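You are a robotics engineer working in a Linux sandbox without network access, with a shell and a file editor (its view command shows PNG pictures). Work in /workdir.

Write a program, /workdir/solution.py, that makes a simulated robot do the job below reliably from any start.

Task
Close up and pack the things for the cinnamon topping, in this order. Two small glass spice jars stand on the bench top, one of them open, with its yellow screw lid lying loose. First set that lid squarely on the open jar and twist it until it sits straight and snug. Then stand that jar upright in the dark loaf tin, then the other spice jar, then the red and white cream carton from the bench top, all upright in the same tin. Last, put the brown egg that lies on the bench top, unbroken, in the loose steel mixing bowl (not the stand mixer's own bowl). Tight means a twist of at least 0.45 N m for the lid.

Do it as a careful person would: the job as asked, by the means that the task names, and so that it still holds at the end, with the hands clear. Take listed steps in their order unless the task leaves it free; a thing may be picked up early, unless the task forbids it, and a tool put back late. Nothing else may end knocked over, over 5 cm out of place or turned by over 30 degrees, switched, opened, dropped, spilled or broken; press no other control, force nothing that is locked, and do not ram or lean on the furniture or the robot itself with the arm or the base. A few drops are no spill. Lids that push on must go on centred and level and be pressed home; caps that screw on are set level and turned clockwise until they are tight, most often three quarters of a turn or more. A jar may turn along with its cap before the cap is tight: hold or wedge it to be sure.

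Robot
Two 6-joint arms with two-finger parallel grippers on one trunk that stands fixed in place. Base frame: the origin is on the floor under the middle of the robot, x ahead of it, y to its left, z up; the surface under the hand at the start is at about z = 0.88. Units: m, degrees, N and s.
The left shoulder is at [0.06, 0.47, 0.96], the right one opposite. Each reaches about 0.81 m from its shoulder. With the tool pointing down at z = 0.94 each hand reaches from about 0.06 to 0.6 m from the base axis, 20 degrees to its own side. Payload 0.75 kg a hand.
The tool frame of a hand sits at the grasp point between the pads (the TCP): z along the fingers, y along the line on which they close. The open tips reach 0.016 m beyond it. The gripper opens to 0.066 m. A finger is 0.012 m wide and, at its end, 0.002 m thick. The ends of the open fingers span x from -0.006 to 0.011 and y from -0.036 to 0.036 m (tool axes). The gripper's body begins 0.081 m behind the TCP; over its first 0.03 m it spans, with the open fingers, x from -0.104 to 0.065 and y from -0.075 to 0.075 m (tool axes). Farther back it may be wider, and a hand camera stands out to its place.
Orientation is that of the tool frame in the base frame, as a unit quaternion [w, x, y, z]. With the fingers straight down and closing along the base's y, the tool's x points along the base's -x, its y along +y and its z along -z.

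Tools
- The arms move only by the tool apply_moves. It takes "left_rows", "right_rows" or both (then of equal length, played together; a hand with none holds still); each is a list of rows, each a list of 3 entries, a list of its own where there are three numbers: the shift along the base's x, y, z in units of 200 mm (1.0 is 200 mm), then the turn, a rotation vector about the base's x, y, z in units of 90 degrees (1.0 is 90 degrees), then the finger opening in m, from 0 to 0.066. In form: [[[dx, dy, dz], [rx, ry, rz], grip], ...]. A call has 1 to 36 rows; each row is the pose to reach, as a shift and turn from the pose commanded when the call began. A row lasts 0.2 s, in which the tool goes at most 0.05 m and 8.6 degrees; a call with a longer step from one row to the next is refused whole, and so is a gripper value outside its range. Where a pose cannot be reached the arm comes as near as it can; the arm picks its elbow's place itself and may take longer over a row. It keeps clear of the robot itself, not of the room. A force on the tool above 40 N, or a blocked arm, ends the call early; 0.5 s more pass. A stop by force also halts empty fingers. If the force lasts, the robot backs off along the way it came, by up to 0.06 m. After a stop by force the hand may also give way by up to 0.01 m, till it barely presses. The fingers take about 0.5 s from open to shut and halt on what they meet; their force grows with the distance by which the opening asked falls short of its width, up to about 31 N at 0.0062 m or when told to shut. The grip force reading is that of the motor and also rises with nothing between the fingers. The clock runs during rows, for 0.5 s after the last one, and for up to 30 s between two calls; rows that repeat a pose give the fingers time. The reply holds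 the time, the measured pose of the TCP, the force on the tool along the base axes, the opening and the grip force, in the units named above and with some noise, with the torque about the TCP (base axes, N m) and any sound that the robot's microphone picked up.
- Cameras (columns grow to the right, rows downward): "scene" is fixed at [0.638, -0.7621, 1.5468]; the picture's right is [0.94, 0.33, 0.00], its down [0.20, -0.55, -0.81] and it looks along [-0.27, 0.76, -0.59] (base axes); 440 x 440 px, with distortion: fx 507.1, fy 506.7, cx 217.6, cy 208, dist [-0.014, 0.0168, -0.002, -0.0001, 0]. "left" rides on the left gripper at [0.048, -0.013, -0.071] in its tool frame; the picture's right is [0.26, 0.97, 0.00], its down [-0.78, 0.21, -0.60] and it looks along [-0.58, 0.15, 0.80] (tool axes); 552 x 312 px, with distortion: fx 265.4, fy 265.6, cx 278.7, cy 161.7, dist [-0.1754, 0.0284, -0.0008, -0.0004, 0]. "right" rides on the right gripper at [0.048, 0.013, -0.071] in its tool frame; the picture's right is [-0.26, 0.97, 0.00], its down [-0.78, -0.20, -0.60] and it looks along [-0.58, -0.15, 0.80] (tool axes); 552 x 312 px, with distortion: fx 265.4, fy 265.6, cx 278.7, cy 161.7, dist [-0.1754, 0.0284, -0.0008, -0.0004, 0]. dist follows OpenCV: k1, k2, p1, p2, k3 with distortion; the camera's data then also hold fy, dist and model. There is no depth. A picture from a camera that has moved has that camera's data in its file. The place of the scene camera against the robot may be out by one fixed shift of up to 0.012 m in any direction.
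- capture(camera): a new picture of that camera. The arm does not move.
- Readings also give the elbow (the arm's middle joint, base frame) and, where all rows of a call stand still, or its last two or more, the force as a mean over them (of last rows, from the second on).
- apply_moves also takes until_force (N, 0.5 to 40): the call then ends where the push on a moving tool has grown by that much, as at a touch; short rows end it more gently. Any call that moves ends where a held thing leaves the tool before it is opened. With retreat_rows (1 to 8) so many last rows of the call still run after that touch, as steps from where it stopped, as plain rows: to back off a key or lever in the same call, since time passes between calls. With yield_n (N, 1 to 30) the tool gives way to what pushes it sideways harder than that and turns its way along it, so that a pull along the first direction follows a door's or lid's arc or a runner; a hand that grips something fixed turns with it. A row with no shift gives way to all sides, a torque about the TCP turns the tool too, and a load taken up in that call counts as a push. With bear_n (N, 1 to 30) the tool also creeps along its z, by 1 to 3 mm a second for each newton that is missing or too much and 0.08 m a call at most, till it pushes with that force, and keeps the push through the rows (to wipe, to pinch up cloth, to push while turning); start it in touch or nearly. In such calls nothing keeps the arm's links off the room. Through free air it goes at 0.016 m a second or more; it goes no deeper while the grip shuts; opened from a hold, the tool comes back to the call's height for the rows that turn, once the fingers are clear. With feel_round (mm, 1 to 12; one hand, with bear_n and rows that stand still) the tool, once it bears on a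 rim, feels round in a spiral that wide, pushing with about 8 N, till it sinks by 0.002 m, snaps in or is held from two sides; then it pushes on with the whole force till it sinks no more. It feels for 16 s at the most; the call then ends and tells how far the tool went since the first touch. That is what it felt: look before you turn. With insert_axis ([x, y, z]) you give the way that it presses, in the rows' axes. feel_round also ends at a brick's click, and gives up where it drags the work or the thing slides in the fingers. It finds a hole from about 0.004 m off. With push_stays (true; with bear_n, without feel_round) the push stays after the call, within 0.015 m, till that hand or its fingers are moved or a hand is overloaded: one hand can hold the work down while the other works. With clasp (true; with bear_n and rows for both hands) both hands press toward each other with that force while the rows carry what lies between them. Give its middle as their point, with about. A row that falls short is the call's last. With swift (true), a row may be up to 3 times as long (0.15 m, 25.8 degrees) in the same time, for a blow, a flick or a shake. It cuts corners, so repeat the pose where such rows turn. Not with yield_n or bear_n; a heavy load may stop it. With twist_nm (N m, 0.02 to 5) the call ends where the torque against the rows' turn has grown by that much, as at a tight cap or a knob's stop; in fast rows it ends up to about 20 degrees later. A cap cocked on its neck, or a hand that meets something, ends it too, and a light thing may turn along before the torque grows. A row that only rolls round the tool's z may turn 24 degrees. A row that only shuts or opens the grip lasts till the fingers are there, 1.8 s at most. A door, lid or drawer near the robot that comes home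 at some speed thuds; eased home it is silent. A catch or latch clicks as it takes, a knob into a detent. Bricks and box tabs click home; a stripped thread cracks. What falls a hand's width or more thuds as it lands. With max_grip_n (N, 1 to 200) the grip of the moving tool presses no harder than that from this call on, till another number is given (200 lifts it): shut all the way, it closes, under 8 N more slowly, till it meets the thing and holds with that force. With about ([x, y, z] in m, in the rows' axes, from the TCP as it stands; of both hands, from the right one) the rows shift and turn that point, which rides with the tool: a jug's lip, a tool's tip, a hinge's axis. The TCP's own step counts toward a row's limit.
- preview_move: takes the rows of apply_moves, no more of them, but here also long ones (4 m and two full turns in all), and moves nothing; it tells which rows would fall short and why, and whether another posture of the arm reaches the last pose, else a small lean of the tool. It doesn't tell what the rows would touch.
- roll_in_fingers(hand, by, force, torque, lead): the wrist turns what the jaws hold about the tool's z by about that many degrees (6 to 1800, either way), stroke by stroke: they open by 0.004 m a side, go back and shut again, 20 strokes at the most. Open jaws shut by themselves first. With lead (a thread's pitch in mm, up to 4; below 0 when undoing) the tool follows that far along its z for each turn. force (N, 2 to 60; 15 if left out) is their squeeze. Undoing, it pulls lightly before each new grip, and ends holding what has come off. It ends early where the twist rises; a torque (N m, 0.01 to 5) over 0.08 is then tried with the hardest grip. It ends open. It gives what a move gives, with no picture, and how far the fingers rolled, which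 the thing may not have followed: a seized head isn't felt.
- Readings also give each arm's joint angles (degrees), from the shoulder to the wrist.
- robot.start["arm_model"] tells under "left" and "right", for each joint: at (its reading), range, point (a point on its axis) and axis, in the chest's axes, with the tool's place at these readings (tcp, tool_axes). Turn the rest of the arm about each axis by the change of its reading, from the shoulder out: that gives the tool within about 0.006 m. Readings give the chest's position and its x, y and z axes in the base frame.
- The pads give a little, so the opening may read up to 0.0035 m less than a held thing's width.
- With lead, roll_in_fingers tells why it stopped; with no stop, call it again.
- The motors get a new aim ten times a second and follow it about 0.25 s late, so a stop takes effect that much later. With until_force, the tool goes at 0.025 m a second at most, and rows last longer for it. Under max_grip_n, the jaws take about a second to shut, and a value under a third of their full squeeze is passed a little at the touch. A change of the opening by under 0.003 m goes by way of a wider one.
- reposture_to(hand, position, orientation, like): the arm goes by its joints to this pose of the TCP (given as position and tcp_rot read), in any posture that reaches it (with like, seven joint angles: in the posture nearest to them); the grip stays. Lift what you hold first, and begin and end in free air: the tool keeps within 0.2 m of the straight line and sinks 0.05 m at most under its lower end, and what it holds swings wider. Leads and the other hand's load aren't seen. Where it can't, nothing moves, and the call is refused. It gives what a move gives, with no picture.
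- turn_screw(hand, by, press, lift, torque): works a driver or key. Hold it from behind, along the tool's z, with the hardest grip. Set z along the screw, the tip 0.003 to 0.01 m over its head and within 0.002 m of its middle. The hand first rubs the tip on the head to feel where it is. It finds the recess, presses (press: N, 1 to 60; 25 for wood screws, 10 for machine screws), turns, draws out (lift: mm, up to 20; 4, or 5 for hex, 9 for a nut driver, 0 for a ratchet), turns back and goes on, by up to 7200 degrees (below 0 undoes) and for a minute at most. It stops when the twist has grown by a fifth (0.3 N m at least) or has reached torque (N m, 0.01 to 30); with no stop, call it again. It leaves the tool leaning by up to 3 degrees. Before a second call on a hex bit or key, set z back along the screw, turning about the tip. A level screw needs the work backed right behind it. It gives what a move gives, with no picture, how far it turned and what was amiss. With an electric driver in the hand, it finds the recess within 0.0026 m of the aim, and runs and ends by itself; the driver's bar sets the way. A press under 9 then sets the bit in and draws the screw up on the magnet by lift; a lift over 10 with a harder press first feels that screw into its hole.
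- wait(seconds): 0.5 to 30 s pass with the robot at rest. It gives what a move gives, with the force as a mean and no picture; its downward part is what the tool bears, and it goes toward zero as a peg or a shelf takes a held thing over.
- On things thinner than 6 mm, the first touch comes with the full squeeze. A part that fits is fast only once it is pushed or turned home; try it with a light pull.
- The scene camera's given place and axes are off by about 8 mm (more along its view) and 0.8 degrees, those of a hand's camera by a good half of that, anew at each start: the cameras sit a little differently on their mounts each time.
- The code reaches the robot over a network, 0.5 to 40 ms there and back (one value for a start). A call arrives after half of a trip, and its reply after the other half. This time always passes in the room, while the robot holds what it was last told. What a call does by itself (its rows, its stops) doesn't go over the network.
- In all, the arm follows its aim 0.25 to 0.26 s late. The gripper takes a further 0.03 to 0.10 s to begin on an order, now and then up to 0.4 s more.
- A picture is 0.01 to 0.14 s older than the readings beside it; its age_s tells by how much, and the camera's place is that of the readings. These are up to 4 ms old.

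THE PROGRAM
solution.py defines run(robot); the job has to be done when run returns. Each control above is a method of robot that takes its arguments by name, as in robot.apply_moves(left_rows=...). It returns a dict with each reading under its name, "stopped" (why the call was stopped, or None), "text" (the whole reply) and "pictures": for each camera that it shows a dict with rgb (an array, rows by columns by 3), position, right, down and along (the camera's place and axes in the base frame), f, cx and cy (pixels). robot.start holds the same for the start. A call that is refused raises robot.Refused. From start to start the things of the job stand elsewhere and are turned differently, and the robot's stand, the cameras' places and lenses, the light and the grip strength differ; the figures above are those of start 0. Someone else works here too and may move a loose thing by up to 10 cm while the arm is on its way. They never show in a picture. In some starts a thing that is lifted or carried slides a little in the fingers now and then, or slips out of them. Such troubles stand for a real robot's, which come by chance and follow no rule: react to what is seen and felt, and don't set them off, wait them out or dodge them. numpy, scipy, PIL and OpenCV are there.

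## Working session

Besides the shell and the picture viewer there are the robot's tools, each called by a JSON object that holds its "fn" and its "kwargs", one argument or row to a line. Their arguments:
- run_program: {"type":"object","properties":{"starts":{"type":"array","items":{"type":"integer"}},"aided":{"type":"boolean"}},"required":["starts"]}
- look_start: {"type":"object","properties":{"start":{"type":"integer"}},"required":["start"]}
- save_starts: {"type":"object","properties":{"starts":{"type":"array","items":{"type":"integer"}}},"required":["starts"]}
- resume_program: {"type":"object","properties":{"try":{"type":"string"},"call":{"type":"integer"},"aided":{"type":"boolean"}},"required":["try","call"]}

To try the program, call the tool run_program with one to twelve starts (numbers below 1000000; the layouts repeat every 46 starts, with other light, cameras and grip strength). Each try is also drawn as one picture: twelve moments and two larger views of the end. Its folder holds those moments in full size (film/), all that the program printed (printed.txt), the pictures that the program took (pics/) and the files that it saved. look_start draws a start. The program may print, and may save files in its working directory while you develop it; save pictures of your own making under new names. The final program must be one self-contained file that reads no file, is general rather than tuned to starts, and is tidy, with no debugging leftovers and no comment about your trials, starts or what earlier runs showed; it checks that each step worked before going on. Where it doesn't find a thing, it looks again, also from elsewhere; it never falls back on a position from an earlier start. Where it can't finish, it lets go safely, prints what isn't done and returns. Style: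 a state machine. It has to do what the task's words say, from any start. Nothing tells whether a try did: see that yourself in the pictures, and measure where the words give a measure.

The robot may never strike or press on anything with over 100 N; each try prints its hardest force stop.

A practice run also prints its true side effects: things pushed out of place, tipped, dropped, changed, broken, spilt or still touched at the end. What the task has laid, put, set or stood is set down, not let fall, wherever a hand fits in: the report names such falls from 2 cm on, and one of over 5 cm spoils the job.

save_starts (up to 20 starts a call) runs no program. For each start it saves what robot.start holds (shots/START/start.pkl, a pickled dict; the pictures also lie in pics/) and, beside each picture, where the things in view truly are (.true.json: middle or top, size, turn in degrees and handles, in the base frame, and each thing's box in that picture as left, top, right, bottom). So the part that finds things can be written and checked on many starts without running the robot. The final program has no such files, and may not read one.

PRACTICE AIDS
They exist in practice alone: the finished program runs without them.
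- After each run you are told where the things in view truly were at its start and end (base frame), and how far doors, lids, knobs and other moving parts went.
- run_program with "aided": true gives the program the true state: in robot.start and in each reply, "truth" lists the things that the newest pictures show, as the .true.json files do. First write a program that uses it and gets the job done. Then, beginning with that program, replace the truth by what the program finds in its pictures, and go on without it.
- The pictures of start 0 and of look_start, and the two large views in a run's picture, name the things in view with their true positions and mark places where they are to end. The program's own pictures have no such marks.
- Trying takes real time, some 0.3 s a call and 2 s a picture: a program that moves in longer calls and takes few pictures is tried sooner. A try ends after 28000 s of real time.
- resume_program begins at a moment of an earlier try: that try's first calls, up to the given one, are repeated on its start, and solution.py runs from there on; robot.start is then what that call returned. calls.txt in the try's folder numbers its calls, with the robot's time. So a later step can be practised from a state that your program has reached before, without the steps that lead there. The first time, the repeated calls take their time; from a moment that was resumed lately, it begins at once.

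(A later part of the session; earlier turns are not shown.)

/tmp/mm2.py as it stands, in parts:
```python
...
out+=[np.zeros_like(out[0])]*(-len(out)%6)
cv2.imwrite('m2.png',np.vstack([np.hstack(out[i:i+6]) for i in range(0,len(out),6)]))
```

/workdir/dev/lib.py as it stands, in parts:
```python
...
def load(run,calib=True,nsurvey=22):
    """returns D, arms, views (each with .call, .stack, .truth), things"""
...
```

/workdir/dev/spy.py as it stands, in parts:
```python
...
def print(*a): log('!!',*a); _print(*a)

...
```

{"fn": "run_program", "kwargs": {
  "starts": [138004,161004,161006,161010,161017,161019,161021,161028,161031,161034,161037,161041],
  "aided": false
}}

```text
start 138004: the program ran to its end; ended at 469 s after 263 calls; force stops 0; side effects: none; picture: runs/056_start138004/film.png
truly, at the start (base frame, m): spice jar middle [0.406, -0.211, 0.93], turned 83.0 degrees; tin top [0.44, 0.05, 0.884], turned -90.0 degrees; spice jar middle [0.316, 0.168, 0.93], turned -139.0 degrees; single cream carton middle [0.373, 0.26, 0.946], turned 4.0 degrees; egg middle [0.524, -0.385, 0.9], turned 165.0 degrees; lid middle [0.316, 0.168, 0.974], turned -139.0 degrees; lid middle [0.373, 0.26, 1.011], turned 4.0 degrees; lid middle [0.31, -0.07, 0.889], turned -90.0 degrees; loaf tin middle [0.44, 0.05, 0.915], turned -90.0 degrees; raw bun middle [0.616, 0.13, 0.902]; steel mixing bowl middle [0.674, -0.231, 0.927], turned -82.0 degrees
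truly, at the end (base frame, m): spice jar middle [0.443, -0.016, 0.934], turned 82.0 degrees; tin top [0.44, 0.05, 0.884], turned -90.0 degrees; spice jar middle [0.441, 0.04, 0.934], turned 161.0 degrees; single cream carton middle [0.443, 0.114, 0.95], turned 0.0 degrees; egg middle [0.674, -0.244, 0.903], turned -114.0 degrees; lid middle [0.443, 0.114, 1.015], turned 0.0 degrees; lid middle [0.441, 0.04, 0.978], turned 161.0 degrees; lid middle [0.443, -0.016, 0.979], turned -3.0 degrees; baking tray middle [0.384, -0.703, 0.893], turned -82.0 degrees
truly, parts that move: top steel cabinet drawer slides from 0 (shut) to 475 (open) mm: 0 at the start, 0 to 0 on the way, 0 at the end; second steel cabinet drawer slides from 0 (shut) to 475 (open) mm: 0 at the start, 0 to 0 on the way, 0 at the end; stand mixer beater turns from 0 (shut) to 180 (open) degrees: 0 at the start, 0 to 0 on the way, 0 at the end; dial turns from 0 (shut) to 355 (open) degrees: 0 at the start, 0 to 0 on the way, 0 at the end
The job is done.

start 161004: the program ran to its end; ended at 474 s after 271 calls; force stops 0; side effects: none; picture: runs/056_start161004/film.png
truly, at the start (base frame, m): spice jar middle [0.406, -0.211, 0.93], turned 83.0 degrees; tin top [0.44, 0.05, 0.884], turned -90.0 degrees; spice jar middle [0.316, 0.168, 0.93], turned -139.0 degrees; single cream carton middle [0.373, 0.26, 0.946], turned 4.0 degrees; egg middle [0.524, -0.385, 0.9], turned 165.0 degrees; lid middle [0.316, 0.168, 0.974], turned -139.0 degrees; lid middle [0.373, 0.26, 1.011], turned 4.0 degrees; lid middle [0.31, -0.07, 0.889], turned -90.0 degrees; loaf tin middle [0.44, 0.05, 0.915], turned -90.0 degrees; raw bun middle [0.616, 0.13, 0.902]; steel mixing bowl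 middle [0.674, -0.231, 0.927], turned -82.0 degrees
truly, at the end (base frame, m): spice jar middle [0.443, -0.018, 0.934], turned 68.0 degrees; tin top [0.44, 0.05, 0.884], turned -90.0 degrees; spice jar middle [0.441, 0.042, 0.934], turned 163.0 degrees; single cream carton middle [0.441, 0.117, 0.95], turned -1.0 degrees; egg middle [0.667, -0.232, 0.904], turned -101.0 degrees; lid middle [0.441, 0.117, 1.015], turned -1.0 degrees; lid middle [0.441, 0.042, 0.978], turned 163.0 degrees; lid middle [0.443, -0.018, 0.979], turned -22.0 degrees; baking tray middle [0.384, -0.703, 0.893], turned -82.0 degrees
truly, parts that move: top steel cabinet drawer slides from 0 (shut) to 475 (open) mm: 0 at the start, 0 to 0 on the way, 0 at the end; second steel cabinet drawer slides from 0 (shut) to 475 (open) mm: 0 at the start, 0 to 0 on the way, 0 at the end; stand mixer beater turns from 0 (shut) to 180 (open) degrees: 0 at the start, 0 to 0 on the way, 0 at the end; dial turns from 0 (shut) to 355 (open) degrees: 0 at the start, 0 to 0 on the way, 0 at the end
The job is done.

start 161006: the program ran to its end; ended at 407 s after 222 calls; force stops 0; side effects: none; picture: runs/056_start161006/film.png
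truly, at the start (base frame, m): spice jar middle [0.273, -0.133, 0.93], turned 174.0 degrees; tin top [0.427, 0.105, 0.884], turned -93.0 degrees; spice jar middle [0.289, 0.227, 0.93], turned -7.0 degrees; single cream carton middle [0.402, 0.346, 0.946], turned -38.0 degrees; egg middle [0.268, -0.345, 0.899], turned -45.0 degrees; bowl top [0.638, -0.232, 0.884], turned 31.0 degrees; lid middle [0.289, 0.227, 0.974], turned -7.0 degrees; lid middle [0.31, -0.07, 0.889], turned -90.0 degrees; loaf tin middle [0.427, 0.105, 0.915], turned -93.0 degrees; lid middle [0.402, 0.346, 1.011], turned -38.0 degrees; steel mixing bowl middle [0.638, -0.232, 0.927], turned 31.0 degrees; raw bun middle [0.616, 0.13, 0.902]
truly, at the end (base frame, m): spice jar middle [0.423, 0.031, 0.934], turned 152.0 degrees; tin top [0.427, 0.105, 0.884], turned -93.0 degrees; spice jar middle [0.426, 0.095, 0.934], turned -24.0 degrees; single cream carton middle [0.431, 0.171, 0.95], turned -93.0 degrees; egg middle [0.634, -0.228, 0.903], turned 135.0 degrees; bowl top [0.641, -0.233, 0.884], turned 31.0 degrees; lid middle [0.431, 0.171, 1.015], turned -93.0 degrees; lid middle [0.426, 0.095, 0.978], turned -24.0 degrees; loaf tin middle [0.427, 0.105, 0.915], turned -93.0 degrees; lid middle [0.423, 0.031, 0.979], turned 64.0 degrees; baking tray middle [0.384, -0.703, 0.893], turned -82.0 degrees; stiff baking liner middle [0.384, -0.703, 0.882], turned -82.0 degrees; raw bun middle [0.62, 0.315, 0.905]
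truly, parts that move: top steel cabinet drawer slides from 0 (shut) to 475 (open) mm: 0 at the start, 0 to 0 on the way, 0 at the end; second steel cabinet drawer slides from 0 (shut) to 475 (open) mm: 0 at the start, 0 to 0 on the way, 0 at the end; stand mixer beater turns from 0 (shut) to 180 (open) degrees: 0 at the start, 0 to 0 on the way, 0 at the end; dry goods cupboard door turns from 0 (shut) to 108 (open) degrees: 0 at the start, 0 to 0 on the way, 0 at the end; dial turns from 0 (shut) to 355 (open) degrees: 0 at the start, 0 to 0 on the way, 0 at the end
The job is done.

start 161010: the program ran to its end; ended at 473 s after 266 calls; force stops 0; side effects: none; picture: runs/056_start161010/film.png
truly, at the start (base frame, m): spice jar middle [0.447, -0.194, 0.93], turned -153.0 degrees; tin top [0.466, 0.089, 0.884], turned 179.0 degrees; spice jar middle [0.387, 0.358, 0.93], turned -6.0 degrees; single cream carton middle [0.49, 0.413, 0.946], turned -41.0 degrees; egg middle [0.492, -0.254, 0.9], turned -20.0 degrees; lid middle [0.41, -0.07, 0.889], turned -90.0 degrees; loaf tin middle [0.466, 0.089, 0.915], turned 179.0 degrees; lid middle [0.387, 0.358, 0.974], turned -6.0 degrees; lid middle [0.49, 0.413, 1.011], turned -41.0 degrees
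truly, at the end (base frame, m): spice jar middle [0.542, 0.085, 0.934], turned -111.0 degrees; tin top [0.466, 0.089, 0.884], turned 179.0 degrees; spice jar middle [0.476, 0.085, 0.934], turned -8.0 degrees; single cream carton middle [0.402, 0.088, 0.95], turned -92.0 degrees; lid middle [0.402, 0.088, 1.015], turned -92.0 degrees; lid middle [0.476, 0.085, 0.978], turned -8.0 degrees; loaf tin middle [0.466, 0.089, 0.915], turned 179.0 degrees
truly, parts that move: top steel cabinet drawer slides from 0 (shut) to 475 (open) mm: 0 at the start, 0 to 0 on the way, 0 at the end; second steel cabinet drawer slides from 0 (shut) to 475 (open) mm: 0 at the start, 0 to 0 on the way, 0 at the end; right bench fridge door turns from 0 (shut) to 105 (open) degrees: 0 at the start, 0 to 0 on the way, 0 at the end; stand mixer beater turns from 0 (shut) to 180 (open) degrees: 0 at the start, 0 to 0 on the way, 0 at the end; stand mixer head turns from 0 (shut) to 50 (open) degrees: -0 at the start, -0 to -0 on the way, -0 at the end
The job is done.

start 161017: the program ran to its end; ended at 489 s after 270 calls; force stops 0; side effects: none; picture: runs/056_start161017/film.png
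truly, at the start (base frame, m): spice jar middle [0.451, -0.253, 0.93], turned -50.0 degrees; spice jar middle [0.421, 0.11, 0.93], turned -3.0 degrees; single cream carton middle [0.491, 0.331, 0.946], turned -154.0 degrees; egg middle [0.579, -0.312, 0.899], turned 172.0 degrees; lid middle [0.421, 0.11, 0.974], turned -3.0 degrees; lid middle [0.41, -0.07, 0.889], turned -90.0 degrees; lid middle [0.491, 0.331, 1.011], turned -154.0 degrees; loaf tin middle [0.54, 0.05, 0.915], turned -90.0 degrees
truly, at the end (base frame, m): spice jar middle [0.544, -0.021, 0.934], turned -53.0 degrees; spice jar middle [0.538, 0.049, 0.934], turned -4.0 degrees; single cream carton middle [0.54, 0.113, 0.95], turned -179.0 degrees; egg middle [0.689, -0.221, 0.903], turned -87.0 degrees; lid middle [0.54, 0.113, 1.015], turned -179.0 degrees
truly, parts that move: top steel cabinet drawer slides from 0 (shut) to 475 (open) mm: 0 at the start, 0 to 0 on the way, 0 at the end; second steel cabinet drawer slides from 0 (shut) to 475 (open) mm: 0 at the start, 0 to 0 on the way, 0 at the end; stand mixer beater turns from 0 (shut) to 180 (open) degrees: 0 at the start, 0 to 0 on the way, 0 at the end
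The job is done.

start 161019: the program ran to its end; ended at 715 s after 398 calls; force stops 0; side effects: none; picture: runs/056_start161019/film.png
truly, at the start (base frame, m): spice jar middle [0.288, -0.308, 0.93], turned 14.0 degrees; tin top [0.44, 0.0, 0.884], turned -90.0 degrees; spice jar middle [0.286, 0.065, 0.93], turned -156.0 degrees; single cream carton middle [0.347, 0.272, 0.946], turned -163.0 degrees; egg middle [0.3, -0.383, 0.899], turned -83.0 degrees; lid middle [0.347, 0.272, 1.011], turned -163.0 degrees; lid middle [0.31, -0.12, 0.889], turned -90.0 degrees; lid middle [0.286, 0.065, 0.974], turned -156.0 degrees; loaf tin middle [0.44, 0.0, 0.915], turned -90.0 degrees; stand mixer beater middle [0.7, 0.49, 1.011], turned to 0.0 degrees (shut 0.0, open 180.0); mixer bowl middle [0.7, 0.472, 0.996], turned -90.0 degrees; microwave power dial middle [0.645, 0.742, 1.074], turned to 180.0 degrees (shut 0.0, open 180.0)
truly, at the end (base frame, m): spice jar middle [0.446, -0.068, 0.934], turned 29.0 degrees; tin top [0.441, 0.0, 0.884], turned -91.0 degrees; spice jar middle [0.445, -0.007, 0.934], turned -157.0 degrees; single cream carton middle [0.443, 0.068, 0.95], turned 179.0 degrees; egg middle [0.675, -0.142, 0.904], turned -55.0 degrees; lid middle [0.443, 0.068, 1.015], turned 179.0 degrees; lid middle [0.446, -0.068, 0.979], turned 16.0 degrees
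truly, parts that move: stand mixer beater turns from 0 (shut) to 180 (open) degrees: 0 at the start, 0 to 0 on the way, 0 at the end; microwave power dial turns from 0 (shut) to 180 (open) degrees: 180 at the start, 180 to 180 on the way, 180 at the end; top steel cabinet drawer slides from 0 (shut) to 475 (open) mm: 0 at the start, 0 to 0 on the way, 0 at the end; second steel cabinet drawer slides from 0 (shut) to 475 (open) mm: 0 at the start, 0 to 0 on the way, 0 at the end; stand mixer head turns from 0 (shut) to 50 (open) degrees: -0 at the start, -0 to -0 on the way, -0 at the end; dry goods cupboard door turns from 0 (shut) to 108 (open) degrees: 0 at the start, 0 to 0 on the way, 0 at the end
Setback in carry: the open jar is not where it was
Setback in pick: the right arm was stopped: stopped in row 9 (right hand): the held thing left the tool; the commanded pose is now the measured one
Not done: find the egg

start 161021: the program ran to its end; ended at 442 s after 255 calls; force stops 0; side effects: none; picture: runs/056_start161021/film.png
truly, at the start (base frame, m): spice jar middle [0.404, -0.217, 0.93], turned 108.0 degrees; spice jar middle [0.346, 0.233, 0.93], turned -72.0 degrees; single cream carton middle [0.473, 0.347, 0.946], turned -79.0 degrees; egg middle [0.363, -0.422, 0.899], turned -50.0 degrees; lid middle [0.473, 0.347, 1.011], turned -79.0 degrees; lid middle [0.36, -0.12, 0.889], turned -90.0 degrees; lid middle [0.346, 0.233, 0.974], turned -72.0 degrees; loaf tin middle [0.49, 0.0, 0.915], turned -90.0 degrees
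truly, at the end (base frame, m): spice jar middle [0.493, -0.068, 0.934], turned 88.0 degrees; spice jar middle [0.489, -0.011, 0.934], turned -88.0 degrees; single cream carton middle [0.488, 0.065, 0.95], turned -90.0 degrees; egg middle [0.682, -0.291, 0.903], turned -132.0 degrees; lid middle [0.488, 0.065, 1.015], turned -90.0 degrees; lid middle [0.493, -0.068, 0.979], turned -25.0 degrees
truly, parts that move: top steel cabinet drawer slides from 0 (shut) to 475 (open) mm: 0 at the start, 0 to 0 on the way, 0 at the end; second steel cabinet drawer slides from 0 (shut) to 475 (open) mm: 0 at the start, 0 to 0 on the way, 0 at the end; stand mixer beater turns from 0 (shut) to 180 (open) degrees: 0 at the start, 0 to 0 on the way, 0 at the end; stand mixer head turns from 0 (shut) to 50 (open) degrees: -0 at the start, -0 to -0 on the way, -0 at the end; microwave timer dial turns from 0 (shut) to 300 (open) degrees: 0 at the start, 0 to 0 on the way, 0 at the end; dry goods cupboard door turns from 0 (shut) to 108 (open) degrees: 0 at the start, 0 to 0 on the way, 0 at the end; dial turns from 0 (shut) to 355 (open) degrees: 0 at the start, 0 to 0 on the way, 0 at the end
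The job is done.

start 161028: the program ran to its end; ended at 526 s after 298 calls; force stops 0; side effects: none; picture: runs/056_start161028/film.png
truly, at the start (base frame, m): spice jar middle [0.551, -0.223, 0.93], turned -38.0 degrees; spice jar middle [0.383, 0.149, 0.93], turned -56.0 degrees; single cream carton middle [0.41, 0.254, 0.946], turned -83.0 degrees; egg middle [0.473, -0.349, 0.9], turned -129.0 degrees; lid middle [0.383, 0.149, 0.974], turned -56.0 degrees; lid middle [0.41, 0.254, 1.011], turned -83.0 degrees; lid middle [0.41, -0.12, 0.889], turned -90.0 degrees; loaf tin middle [0.54, 0.0, 0.915], turned -90.0 degrees
truly, at the end (base frame, m): spice jar middle [0.542, -0.059, 0.934], turned -24.0 degrees; spice jar middle [0.541, 0.007, 0.934], turned -71.0 degrees; single cream carton middle [0.541, 0.059, 0.95], turned -90.0 degrees; lid middle [0.541, 0.059, 1.015], turned -90.0 degrees
truly, parts that move: top steel cabinet drawer slides from 0 (shut) to 475 (open) mm: 0 at the start, 0 to 0 on the way, 0 at the end; second steel cabinet drawer slides from 0 (shut) to 475 (open) mm: 0 at the start, 0 to 0 on the way, 0 at the end; stand mixer beater turns from 0 (shut) to 180 (open) degrees: 0 at the start, 0 to 0 on the way, 0 at the end
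The job is done.

start 161031: the program ran to its end; ended at 512 s after 276 calls; force stops 0; side effects: none; picture: runs/056_start161031/film.png
truly, at the start (base frame, m): spice jar middle [0.369, -0.184, 0.93], turned -31.0 degrees; tin top [0.49, 0.0, 0.884], turned -90.0 degrees; spice jar middle [0.333, 0.09, 0.93], turned -68.0 degrees; single cream carton middle [0.498, 0.343, 0.946], turned -97.0 degrees; egg middle [0.472, -0.436, 0.9], turned 121.0 degrees; lid middle [0.333, 0.09, 0.974], turned -68.0 degrees; lid middle [0.36, -0.12, 0.889], turned -90.0 degrees; loaf tin middle [0.49, 0.0, 0.915], turned -90.0 degrees; lid middle [0.498, 0.343, 1.011], turned -97.0 degrees
truly, at the end (base frame, m): spice jar middle [0.493, -0.063, 0.934], turned -64.0 degrees; spice jar middle [0.497, -0.001, 0.934], turned -82.0 degrees; single cream carton middle [0.495, 0.064, 0.95], turned -88.0 degrees; lid middle [0.495, 0.064, 1.015], turned -88.0 degrees; lid middle [0.493, -0.063, 0.979], turned 8.0 degrees
truly, parts that move: top steel cabinet drawer slides from 0 (shut) to 475 (open) mm: 0 at the start, 0 to 0 on the way, 0 at the end; second steel cabinet drawer slides from 0 (shut) to 475 (open) mm: 0 at the start, 0 to 0 on the way, 0 at the end; stand mixer beater turns from 0 (shut) to 180 (open) degrees: 0 at the start, 0 to 0 on the way, 0 at the end; stand mixer head turns from 0 (shut) to 50 (open) degrees: -0 at the start, -0 to -0 on the way, -0 at the end; microwave timer dial turns from 0 (shut) to 300 (open) degrees: 0 at the start, 0 to 0 on the way, 0 at the end; microwave power dial turns from 0 (shut) to 180 (open) degrees: 180 at the start, 180 to 180 on the way, 180 at the end; stand mixer speed dial turns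 from 0 (shut) to 120 (open) degrees: 0 at the start, 0 to 0 on the way, 0 at the end; dry goods cupboard door turns from 0 (shut) to 108 (open) degrees: 0 at the start, 0 to 0 on the way, 0 at the end
The job is done.

start 161034: the program ran to its end; ended at 460 s after 256 calls; force stops 0; side effects: none; picture: runs/056_start161034/film.png
truly, at the start (base frame, m): spice jar middle [0.401, -0.141, 0.93], turned 6.0 degrees; tin top [0.49, 0.1, 0.884], turned -90.0 degrees; spice jar middle [0.384, 0.157, 0.93], turned 83.0 degrees; single cream carton middle [0.45, 0.437, 0.946], turned 1.0 degrees; egg middle [0.454, -0.134, 0.9], turned 2.0 degrees; lid middle [0.384, 0.157, 0.974], turned 83.0 degrees; lid middle [0.36, -0.02, 0.889], turned -90.0 degrees; loaf tin middle [0.49, 0.1, 0.915], turned -90.0 degrees; lid middle [0.45, 0.437, 1.011], turned 1.0 degrees
truly, at the end (base frame, m): spice jar middle [0.49, 0.026, 0.934], turned 7.0 degrees; spice jar middle [0.492, 0.091, 0.934], turned 54.0 degrees; single cream carton middle [0.492, 0.163, 0.95], turned 0.0 degrees; lid middle [0.492, 0.163, 1.015], turned 0.0 degrees; lid middle [0.492, 0.091, 0.978], turned 54.0 degrees; baking tray middle [0.434, -0.653, 0.893], turned -82.0 degrees; stiff baking liner middle [0.434, -0.653, 0.882], turned -82.0 degrees; loaf tin middle [0.49, 0.1, 0.915], turned -90.0 degrees
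truly, parts that move: top steel cabinet drawer slides from 0 (shut) to 475 (open) mm: 0 at the start, 0 to 0 on the way, 0 at the end; second steel cabinet drawer slides from 0 (shut) to 475 (open) mm: 0 at the start, 0 to 0 on the way, 0 at the end; stand mixer beater turns from 0 (shut) to 180 (open) degrees: 0 at the start, 0 to 0 on the way, 0 at the end; stand mixer head turns from 0 (shut) to 50 (open) degrees: -0 at the start, -0 to -0 on the way, -0 at the end; dial turns from 0 (shut) to 355 (open) degrees: 0 at the start, 0 to 0 on the way, 0 at the end
The job is done.

start 161037: the program ran to its end; ended at 482 s after 264 calls; force stops 0; side effects: none; picture: runs/056_start161037/film.png
truly, at the start (base frame, m): spice jar middle [0.52, -0.297, 0.93], turned -172.0 degrees; tin top [0.54, 0.0, 0.884], turned -90.0 degrees; spice jar middle [0.433, 0.205, 0.93], turned -172.0 degrees; single cream carton middle [0.505, 0.308, 0.946], turned 137.0 degrees; egg middle [0.546, -0.456, 0.899], turned 4.0 degrees; lid middle [0.41, -0.12, 0.889], turned -90.0 degrees; lid middle [0.505, 0.308, 1.011], turned 137.0 degrees; lid middle [0.433, 0.205, 0.974], turned -172.0 degrees; loaf tin middle [0.54, 0.0, 0.915], turned -90.0 degrees
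truly, at the end (base frame, m): spice jar middle [0.548, -0.065, 0.934], turned -157.0 degrees; spice jar middle [0.541, -0.001, 0.934], turned 158.0 degrees; single cream carton middle [0.54, 0.061, 0.95], turned 104.0 degrees; egg middle [0.729, -0.282, 0.904], turned 80.0 degrees; lid middle [0.54, 0.061, 1.015], turned 104.0 degrees
truly, parts that move: top steel cabinet drawer slides from 0 (shut) to 475 (open) mm: 0 at the start, 0 to 0 on the way, 0 at the end; second steel cabinet drawer slides from 0 (shut) to 475 (open) mm: 0 at the start, 0 to 0 on the way, 0 at the end; stand mixer beater turns from 0 (shut) to 180 (open) degrees: 0 at the start, 0 to 0 on the way, 0 at the end; stand mixer head turns from 0 (shut) to 50 (open) degrees: -0 at the start, -0 to -0 on the way, -0 at the end; dial turns from 0 (shut) to 355 (open) degrees: 0 at the start, 0 to 0 on the way, 0 at the end; dry goods cupboard door turns from 0 (shut) to 108 (open) degrees: 0 at the start, 0 to 0 on the way, 0 at the end
The job is done.

start 161041: the program ran to its end; ended at 489 s after 264 calls; force stops 0; side effects: none; picture: runs/056_start161041/film.png
truly, at the start (base frame, m): spice jar middle [0.419, -0.236, 0.93], turned 101.0 degrees; tin top [0.49, 0.05, 0.884], turned -90.0 degrees; spice jar middle [0.392, 0.267, 0.93], turned -119.0 degrees; single cream carton middle [0.374, 0.353, 0.946], turned -10.0 degrees; egg middle [0.513, -0.336, 0.899], turned 141.0 degrees; lid middle [0.392, 0.267, 0.974], turned -119.0 degrees; lid middle [0.36, -0.07, 0.889], turned -90.0 degrees; lid middle [0.374, 0.353, 1.011], turned -10.0 degrees; loaf tin middle [0.49, 0.05, 0.915], turned -90.0 degrees
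truly, at the end (base frame, m): spice jar middle [0.493, -0.023, 0.934], turned 86.0 degrees; tin top [0.49, 0.05, 0.884], turned -90.0 degrees; spice jar middle [0.501, 0.054, 0.934], turned -163.0 degrees; single cream carton middle [0.495, 0.109, 0.95], turned 2.0 degrees; egg middle [0.688, -0.126, 0.903], turned -69.0 degrees; lid middle [0.495, 0.109, 1.015], turned 2.0 degrees; lid middle [0.501, 0.054, 0.978], turned -163.0 degrees
truly, parts that move: top steel cabinet drawer slides from 0 (shut) to 475 (open) mm: 0 at the start, 0 to 0 on the way, 0 at the end; second steel cabinet drawer slides from 0 (shut) to 475 (open) mm: 0 at the start, 0 to 0 on the way, 0 at the end; right bench fridge door turns from 0 (shut) to 105 (open) degrees: 0 at the start, 0 to 0 on the way, 0 at the end; stand mixer beater turns from 0 (shut) to 180 (open) degrees: 0 at the start, 0 to 0 on the way, 0 at the end
The job is done.
```

```bash
cd /workdir && python3 dev/fin.py 056 && python3 - <<'E'
import re,glob,os,cv2,numpy as np
s=open('/tmp/mm2.py').read()
s=re.sub(r"ends=\{.*\}\n","ends={138004:(.443,-.016),161004:(.443,-.018),161006:(.423,.031),161010:(.48,.035),161017:(.544,-.021),161019:(.446,-.068),161021:(.493,-.068),161028:(.542,-.059),161031:(.493,-.063),161034:(.49,.026),161037:(.548,-.065),161041:(.493,-.023)}\n",s).replace('051_','056_').replace("'m2.png'","'m3.png'")
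exec(s)
fs=sorted(glob.glob('runs/056_start161019/pics/*_right.png'),key=lambda p:int(os.path.basename(p).split('_')[0]))
fs=[f for f in fs if int(os.path.basename(f).split('_')[0])>300]
print([os.path.basename(f)[:3] for f in fs])
rows=[]
for f in fs[:35]:
    im=cv2.imread(f); im=cv2.resize((255*(im/255)**.7).astype(np.uint8),None,fx=.56,fy=.56); cv2.putText(im,os.path.basename(f)[:3],(4,18),0,.6,(0,255,0),2); rows.append(im)
rows+=[np.zeros_like(rows[0])]*(-len(rows)%5)
cv2.imwrite('m4.png',np.vstack([np.hstack(rows[i:i+5]) for i in range(0,len(rows),5)]))
E
```

```text
['301', '314', '317', '330', '333', '335', '340', '342', '346', '355', '358', '360', '370', '373', '377', '379', '399', '402', '404', '431', '433', '436', '438', '440']
```

View /workdir/m4.png

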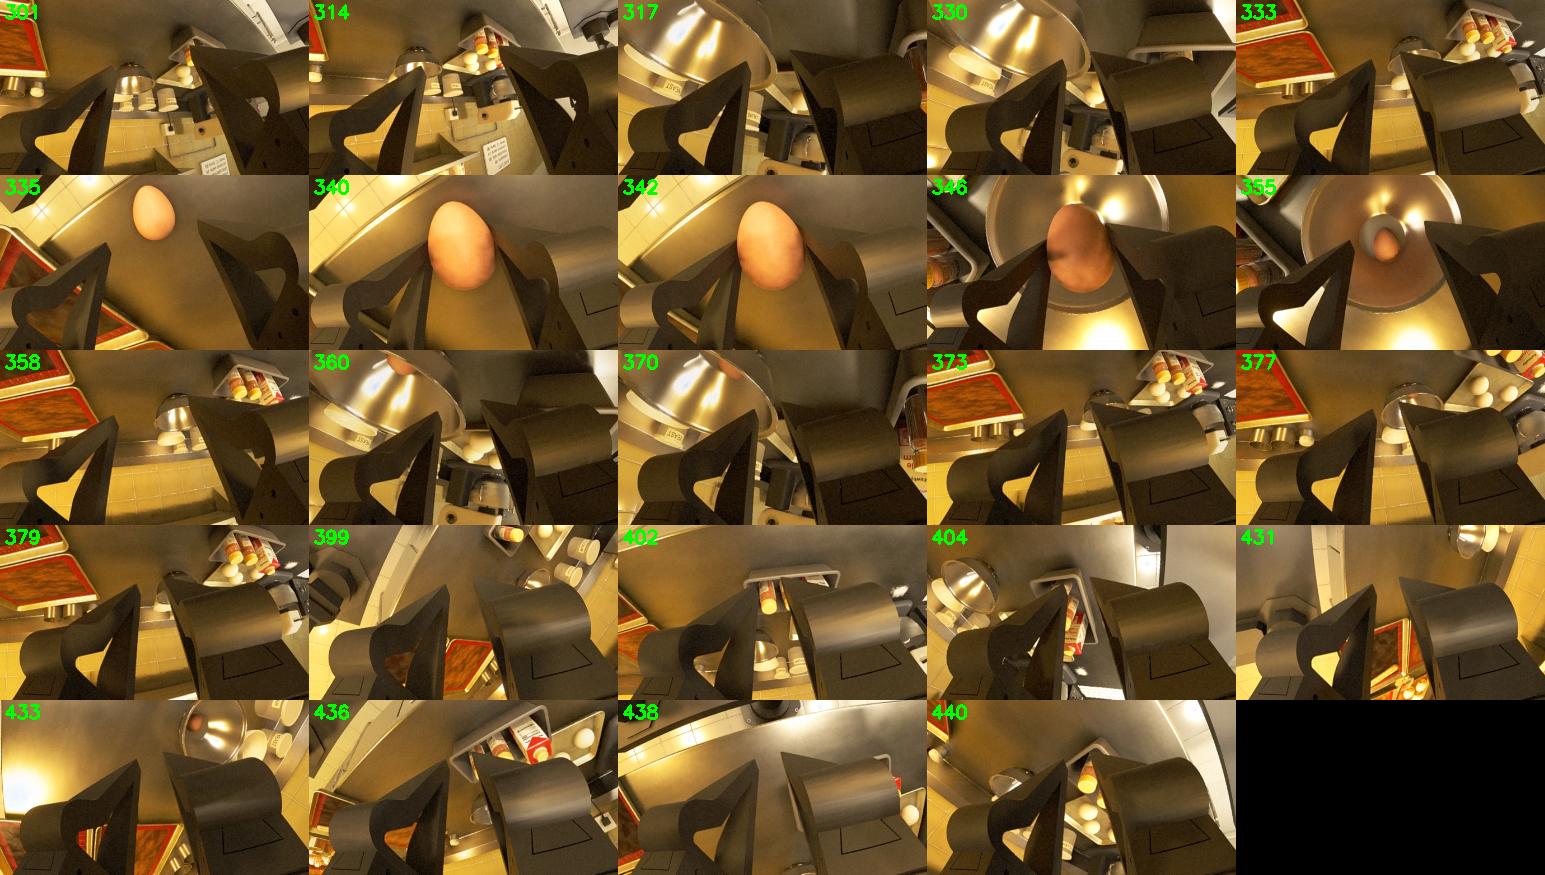

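View /workdir/runs/056_start161019/film.png

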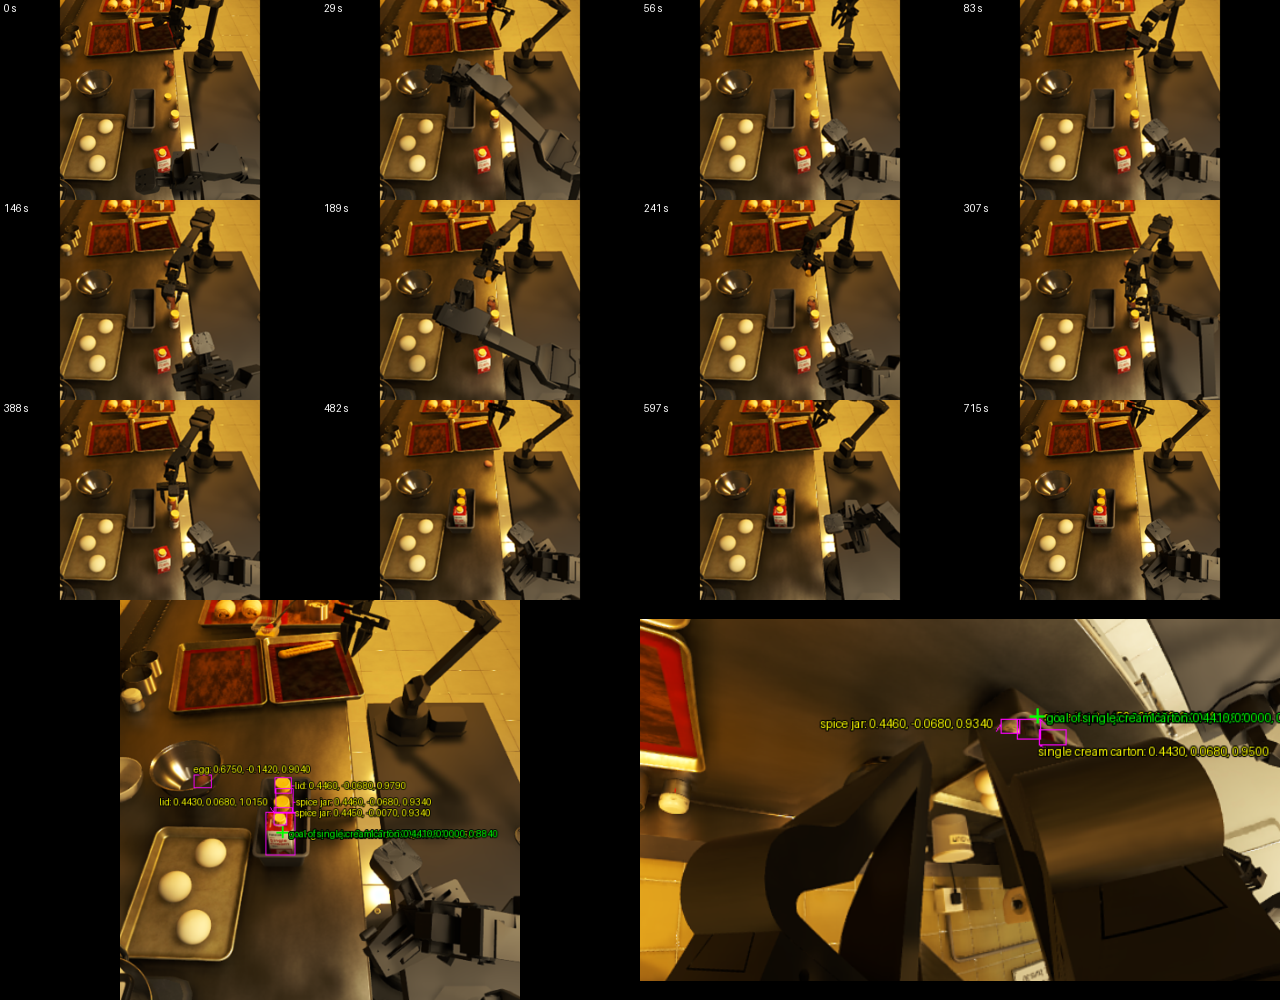

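View /workdir/m1.png

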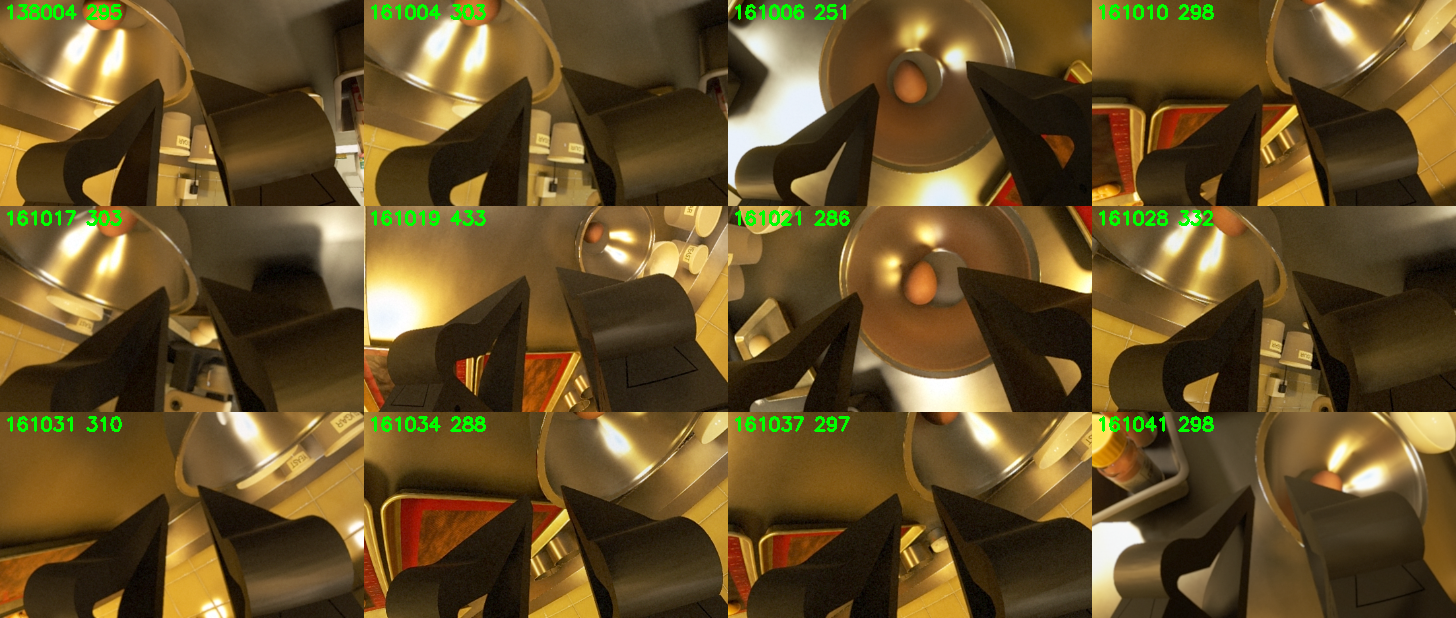

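View /workdir/m3.png

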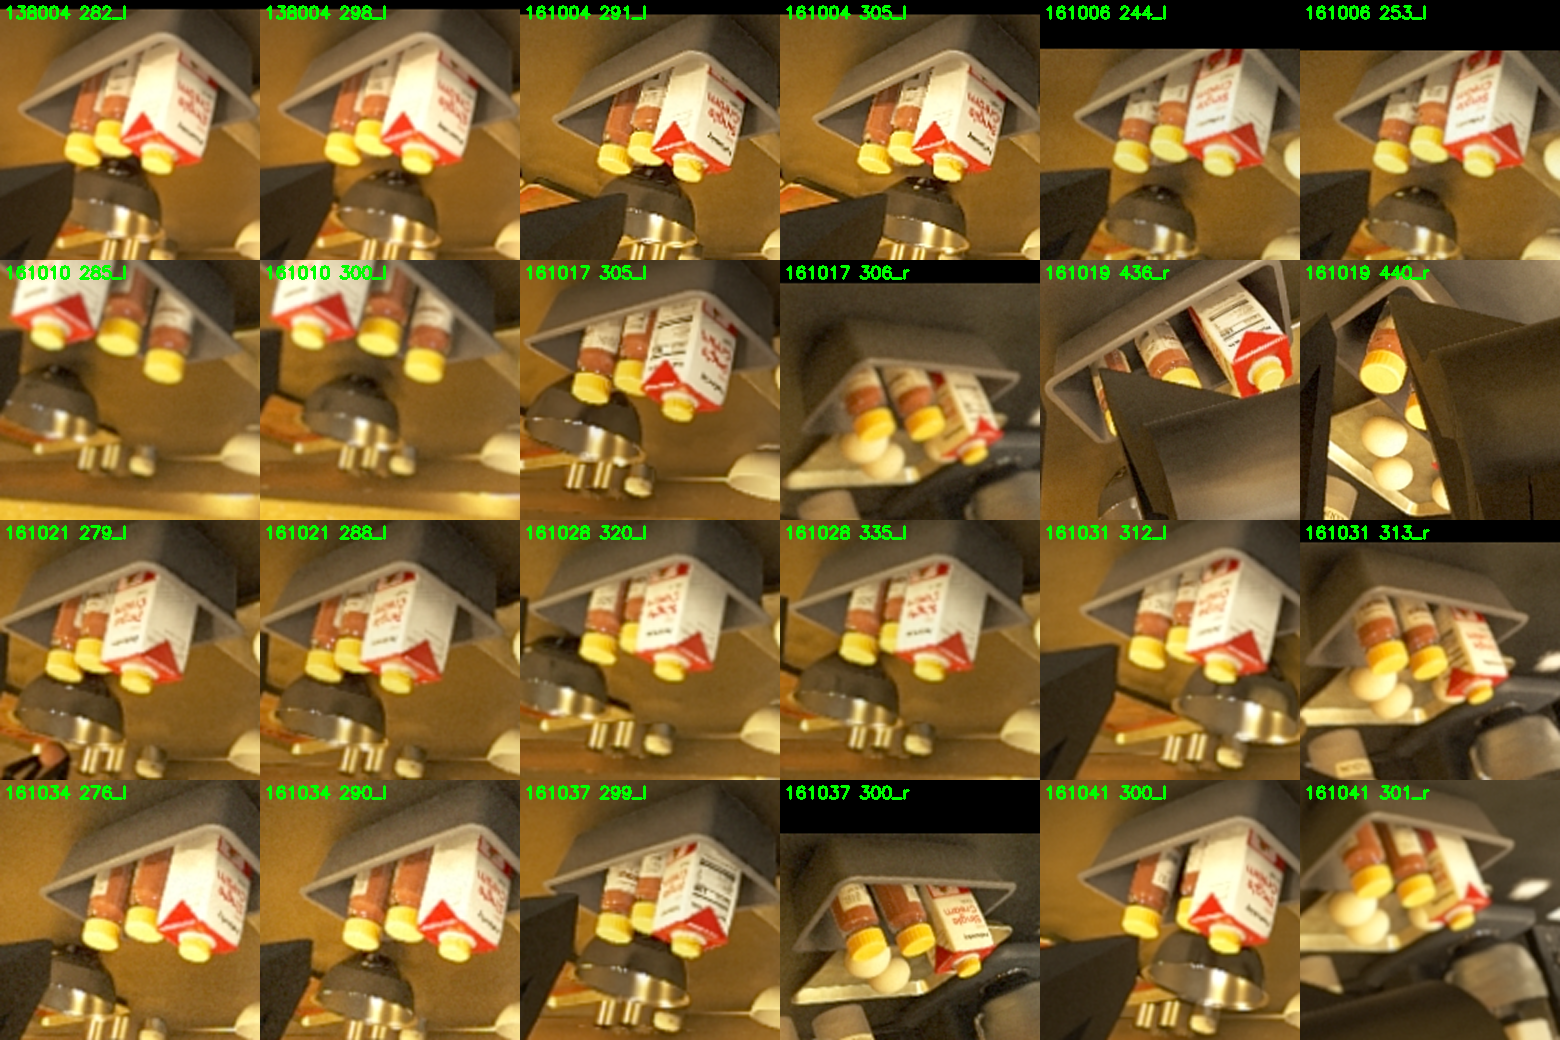

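```bash
cd /workdir && python3 - <<'E'
import glob,os,cv2,numpy as np,json
def L(s): return sorted(glob.glob(f'runs/056_start{s}/pics/*_right.png'),key=lambda p:int(os.path.basename(p).split('_')[0]))
def T(f,s):
    im=cv2.imread(f); im=cv2.resize((255*(im/255)**.7).astype(np.uint8),None,fx=.46,fy=.46); cv2.putText(im,f'{s} '+os.path.basename(f)[:3],(4,16),0,.5,(0,255,0),2); return im
rows=[]
for s in (161010,161031,161034,161037): rows+=[T(f,s) for f in L(s)[-6:-3]]
rows+=[T(f,161019) for f in L(161019) if 60<int(os.path.basename(f)[:3])<275][:42]
rows+=[np.zeros_like(rows[0])]*(-len(rows)%6)
cv2.imwrite('m4.png',np.vstack([np.hstack(rows[i:i+6]) for i in range(0,len(rows),6)]))
E
cmp solution.py dev/final_v40.py && cmp solution.py runs/056_start161041/solution.py && echo "solution.py is the tested file"; grep -n "open(\|pickle\|truth" solution.py
```

```text
solution.py is the tested file
```

View /workdir/m4.png

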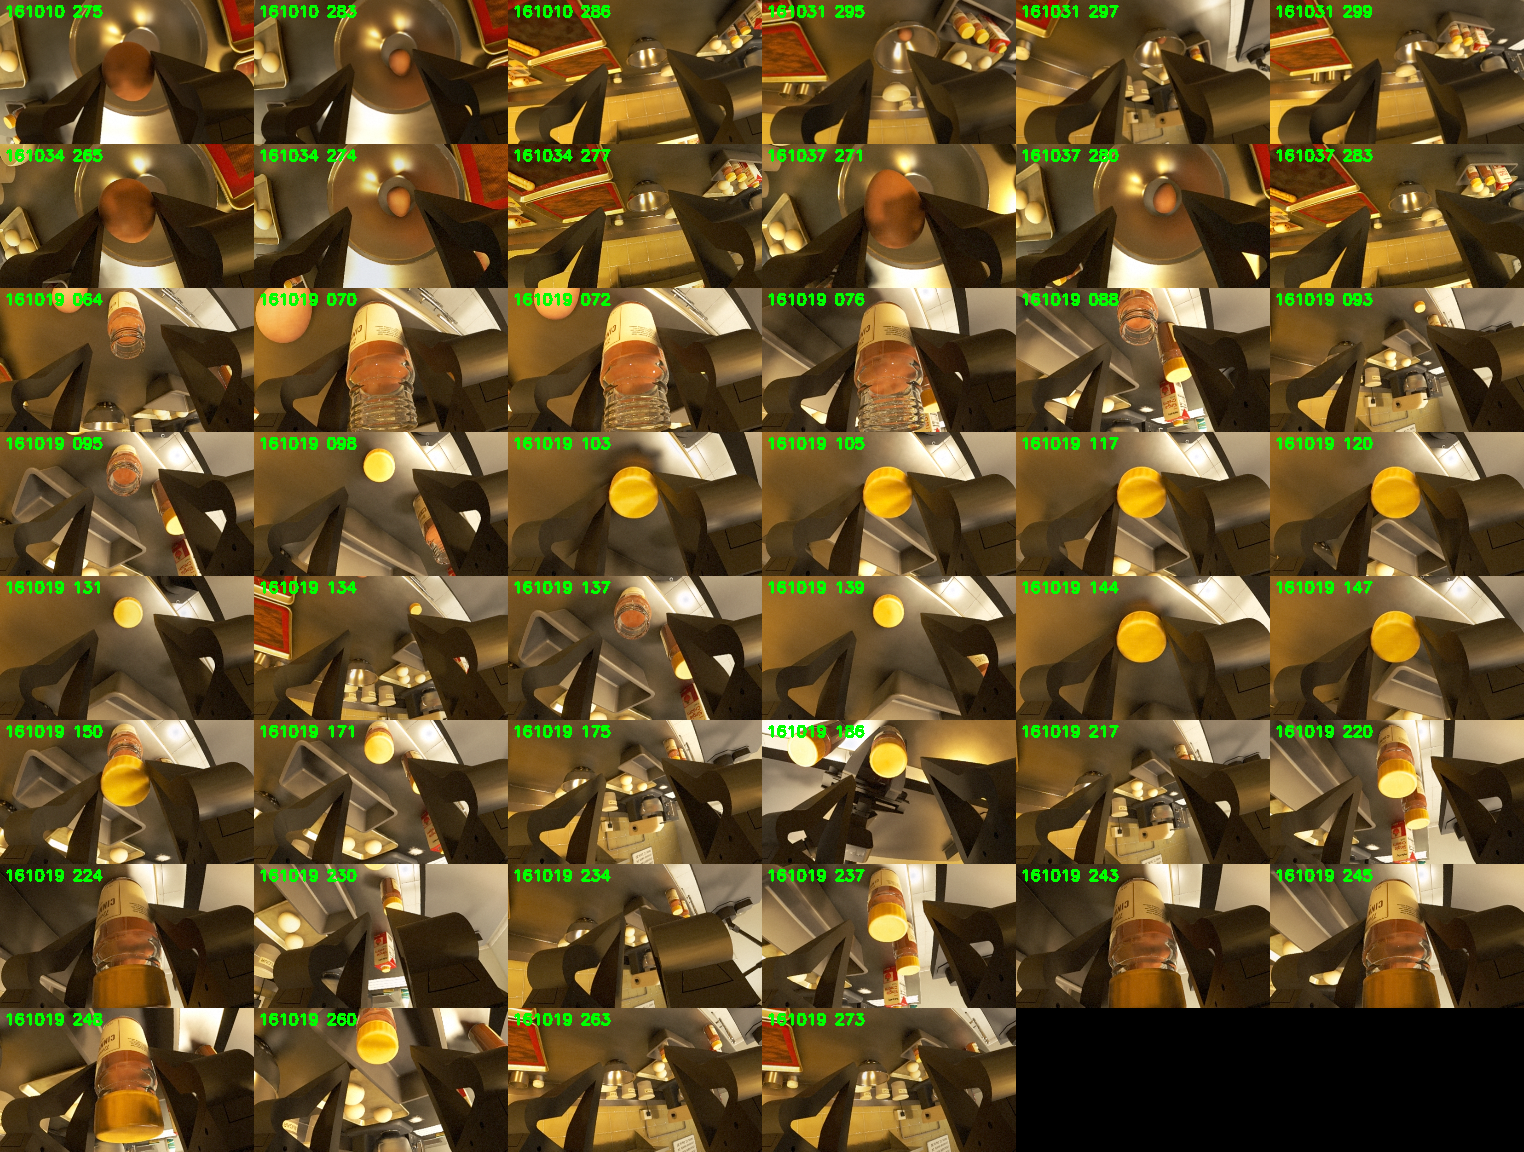

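```bash
cd /workdir && python3 - <<'E'
import glob,os,cv2,numpy as np,json
rows=[]
for d in sorted(glob.glob('runs/053_*')):
    s=d.split('start')[1]
    if s=='138004': continue
    js=sorted(glob.glob(d+'/pics/*_right.json'),key=lambda p:int(os.path.basename(p).split('_')[0]))[-12:]
    over=[j for j in js if (c:=json.load(open(j)))['position'][0]>.4 and c['position'][1]<-.05 and c['along'][2]<-.75] or js
    ls=sorted(glob.glob(d+'/pics/*_left.png'),key=lambda p:int(os.path.basename(p).split('_')[0]))
    for f in (over[-1][:-5]+'.png',ls[-1]):
        im=cv2.imread(f); im=cv2.resize((255*(im/255)**.7).astype(np.uint8),None,fx=.66,fy=.66); cv2.putText(im,s+' '+os.path.basename(f)[:5],(4,16),0,.5,(0,255,0),2); rows.append(im)
rows+=[np.zeros_like(rows[0])]*(-len(rows)%4)
cv2.imwrite('m4.png',np.vstack([np.hstack(rows[i:i+4]) for i in range(0,len(rows),4)]))
E
cmp solution.py dev/final_v40.py && echo unchanged
```

```text
unchanged
```

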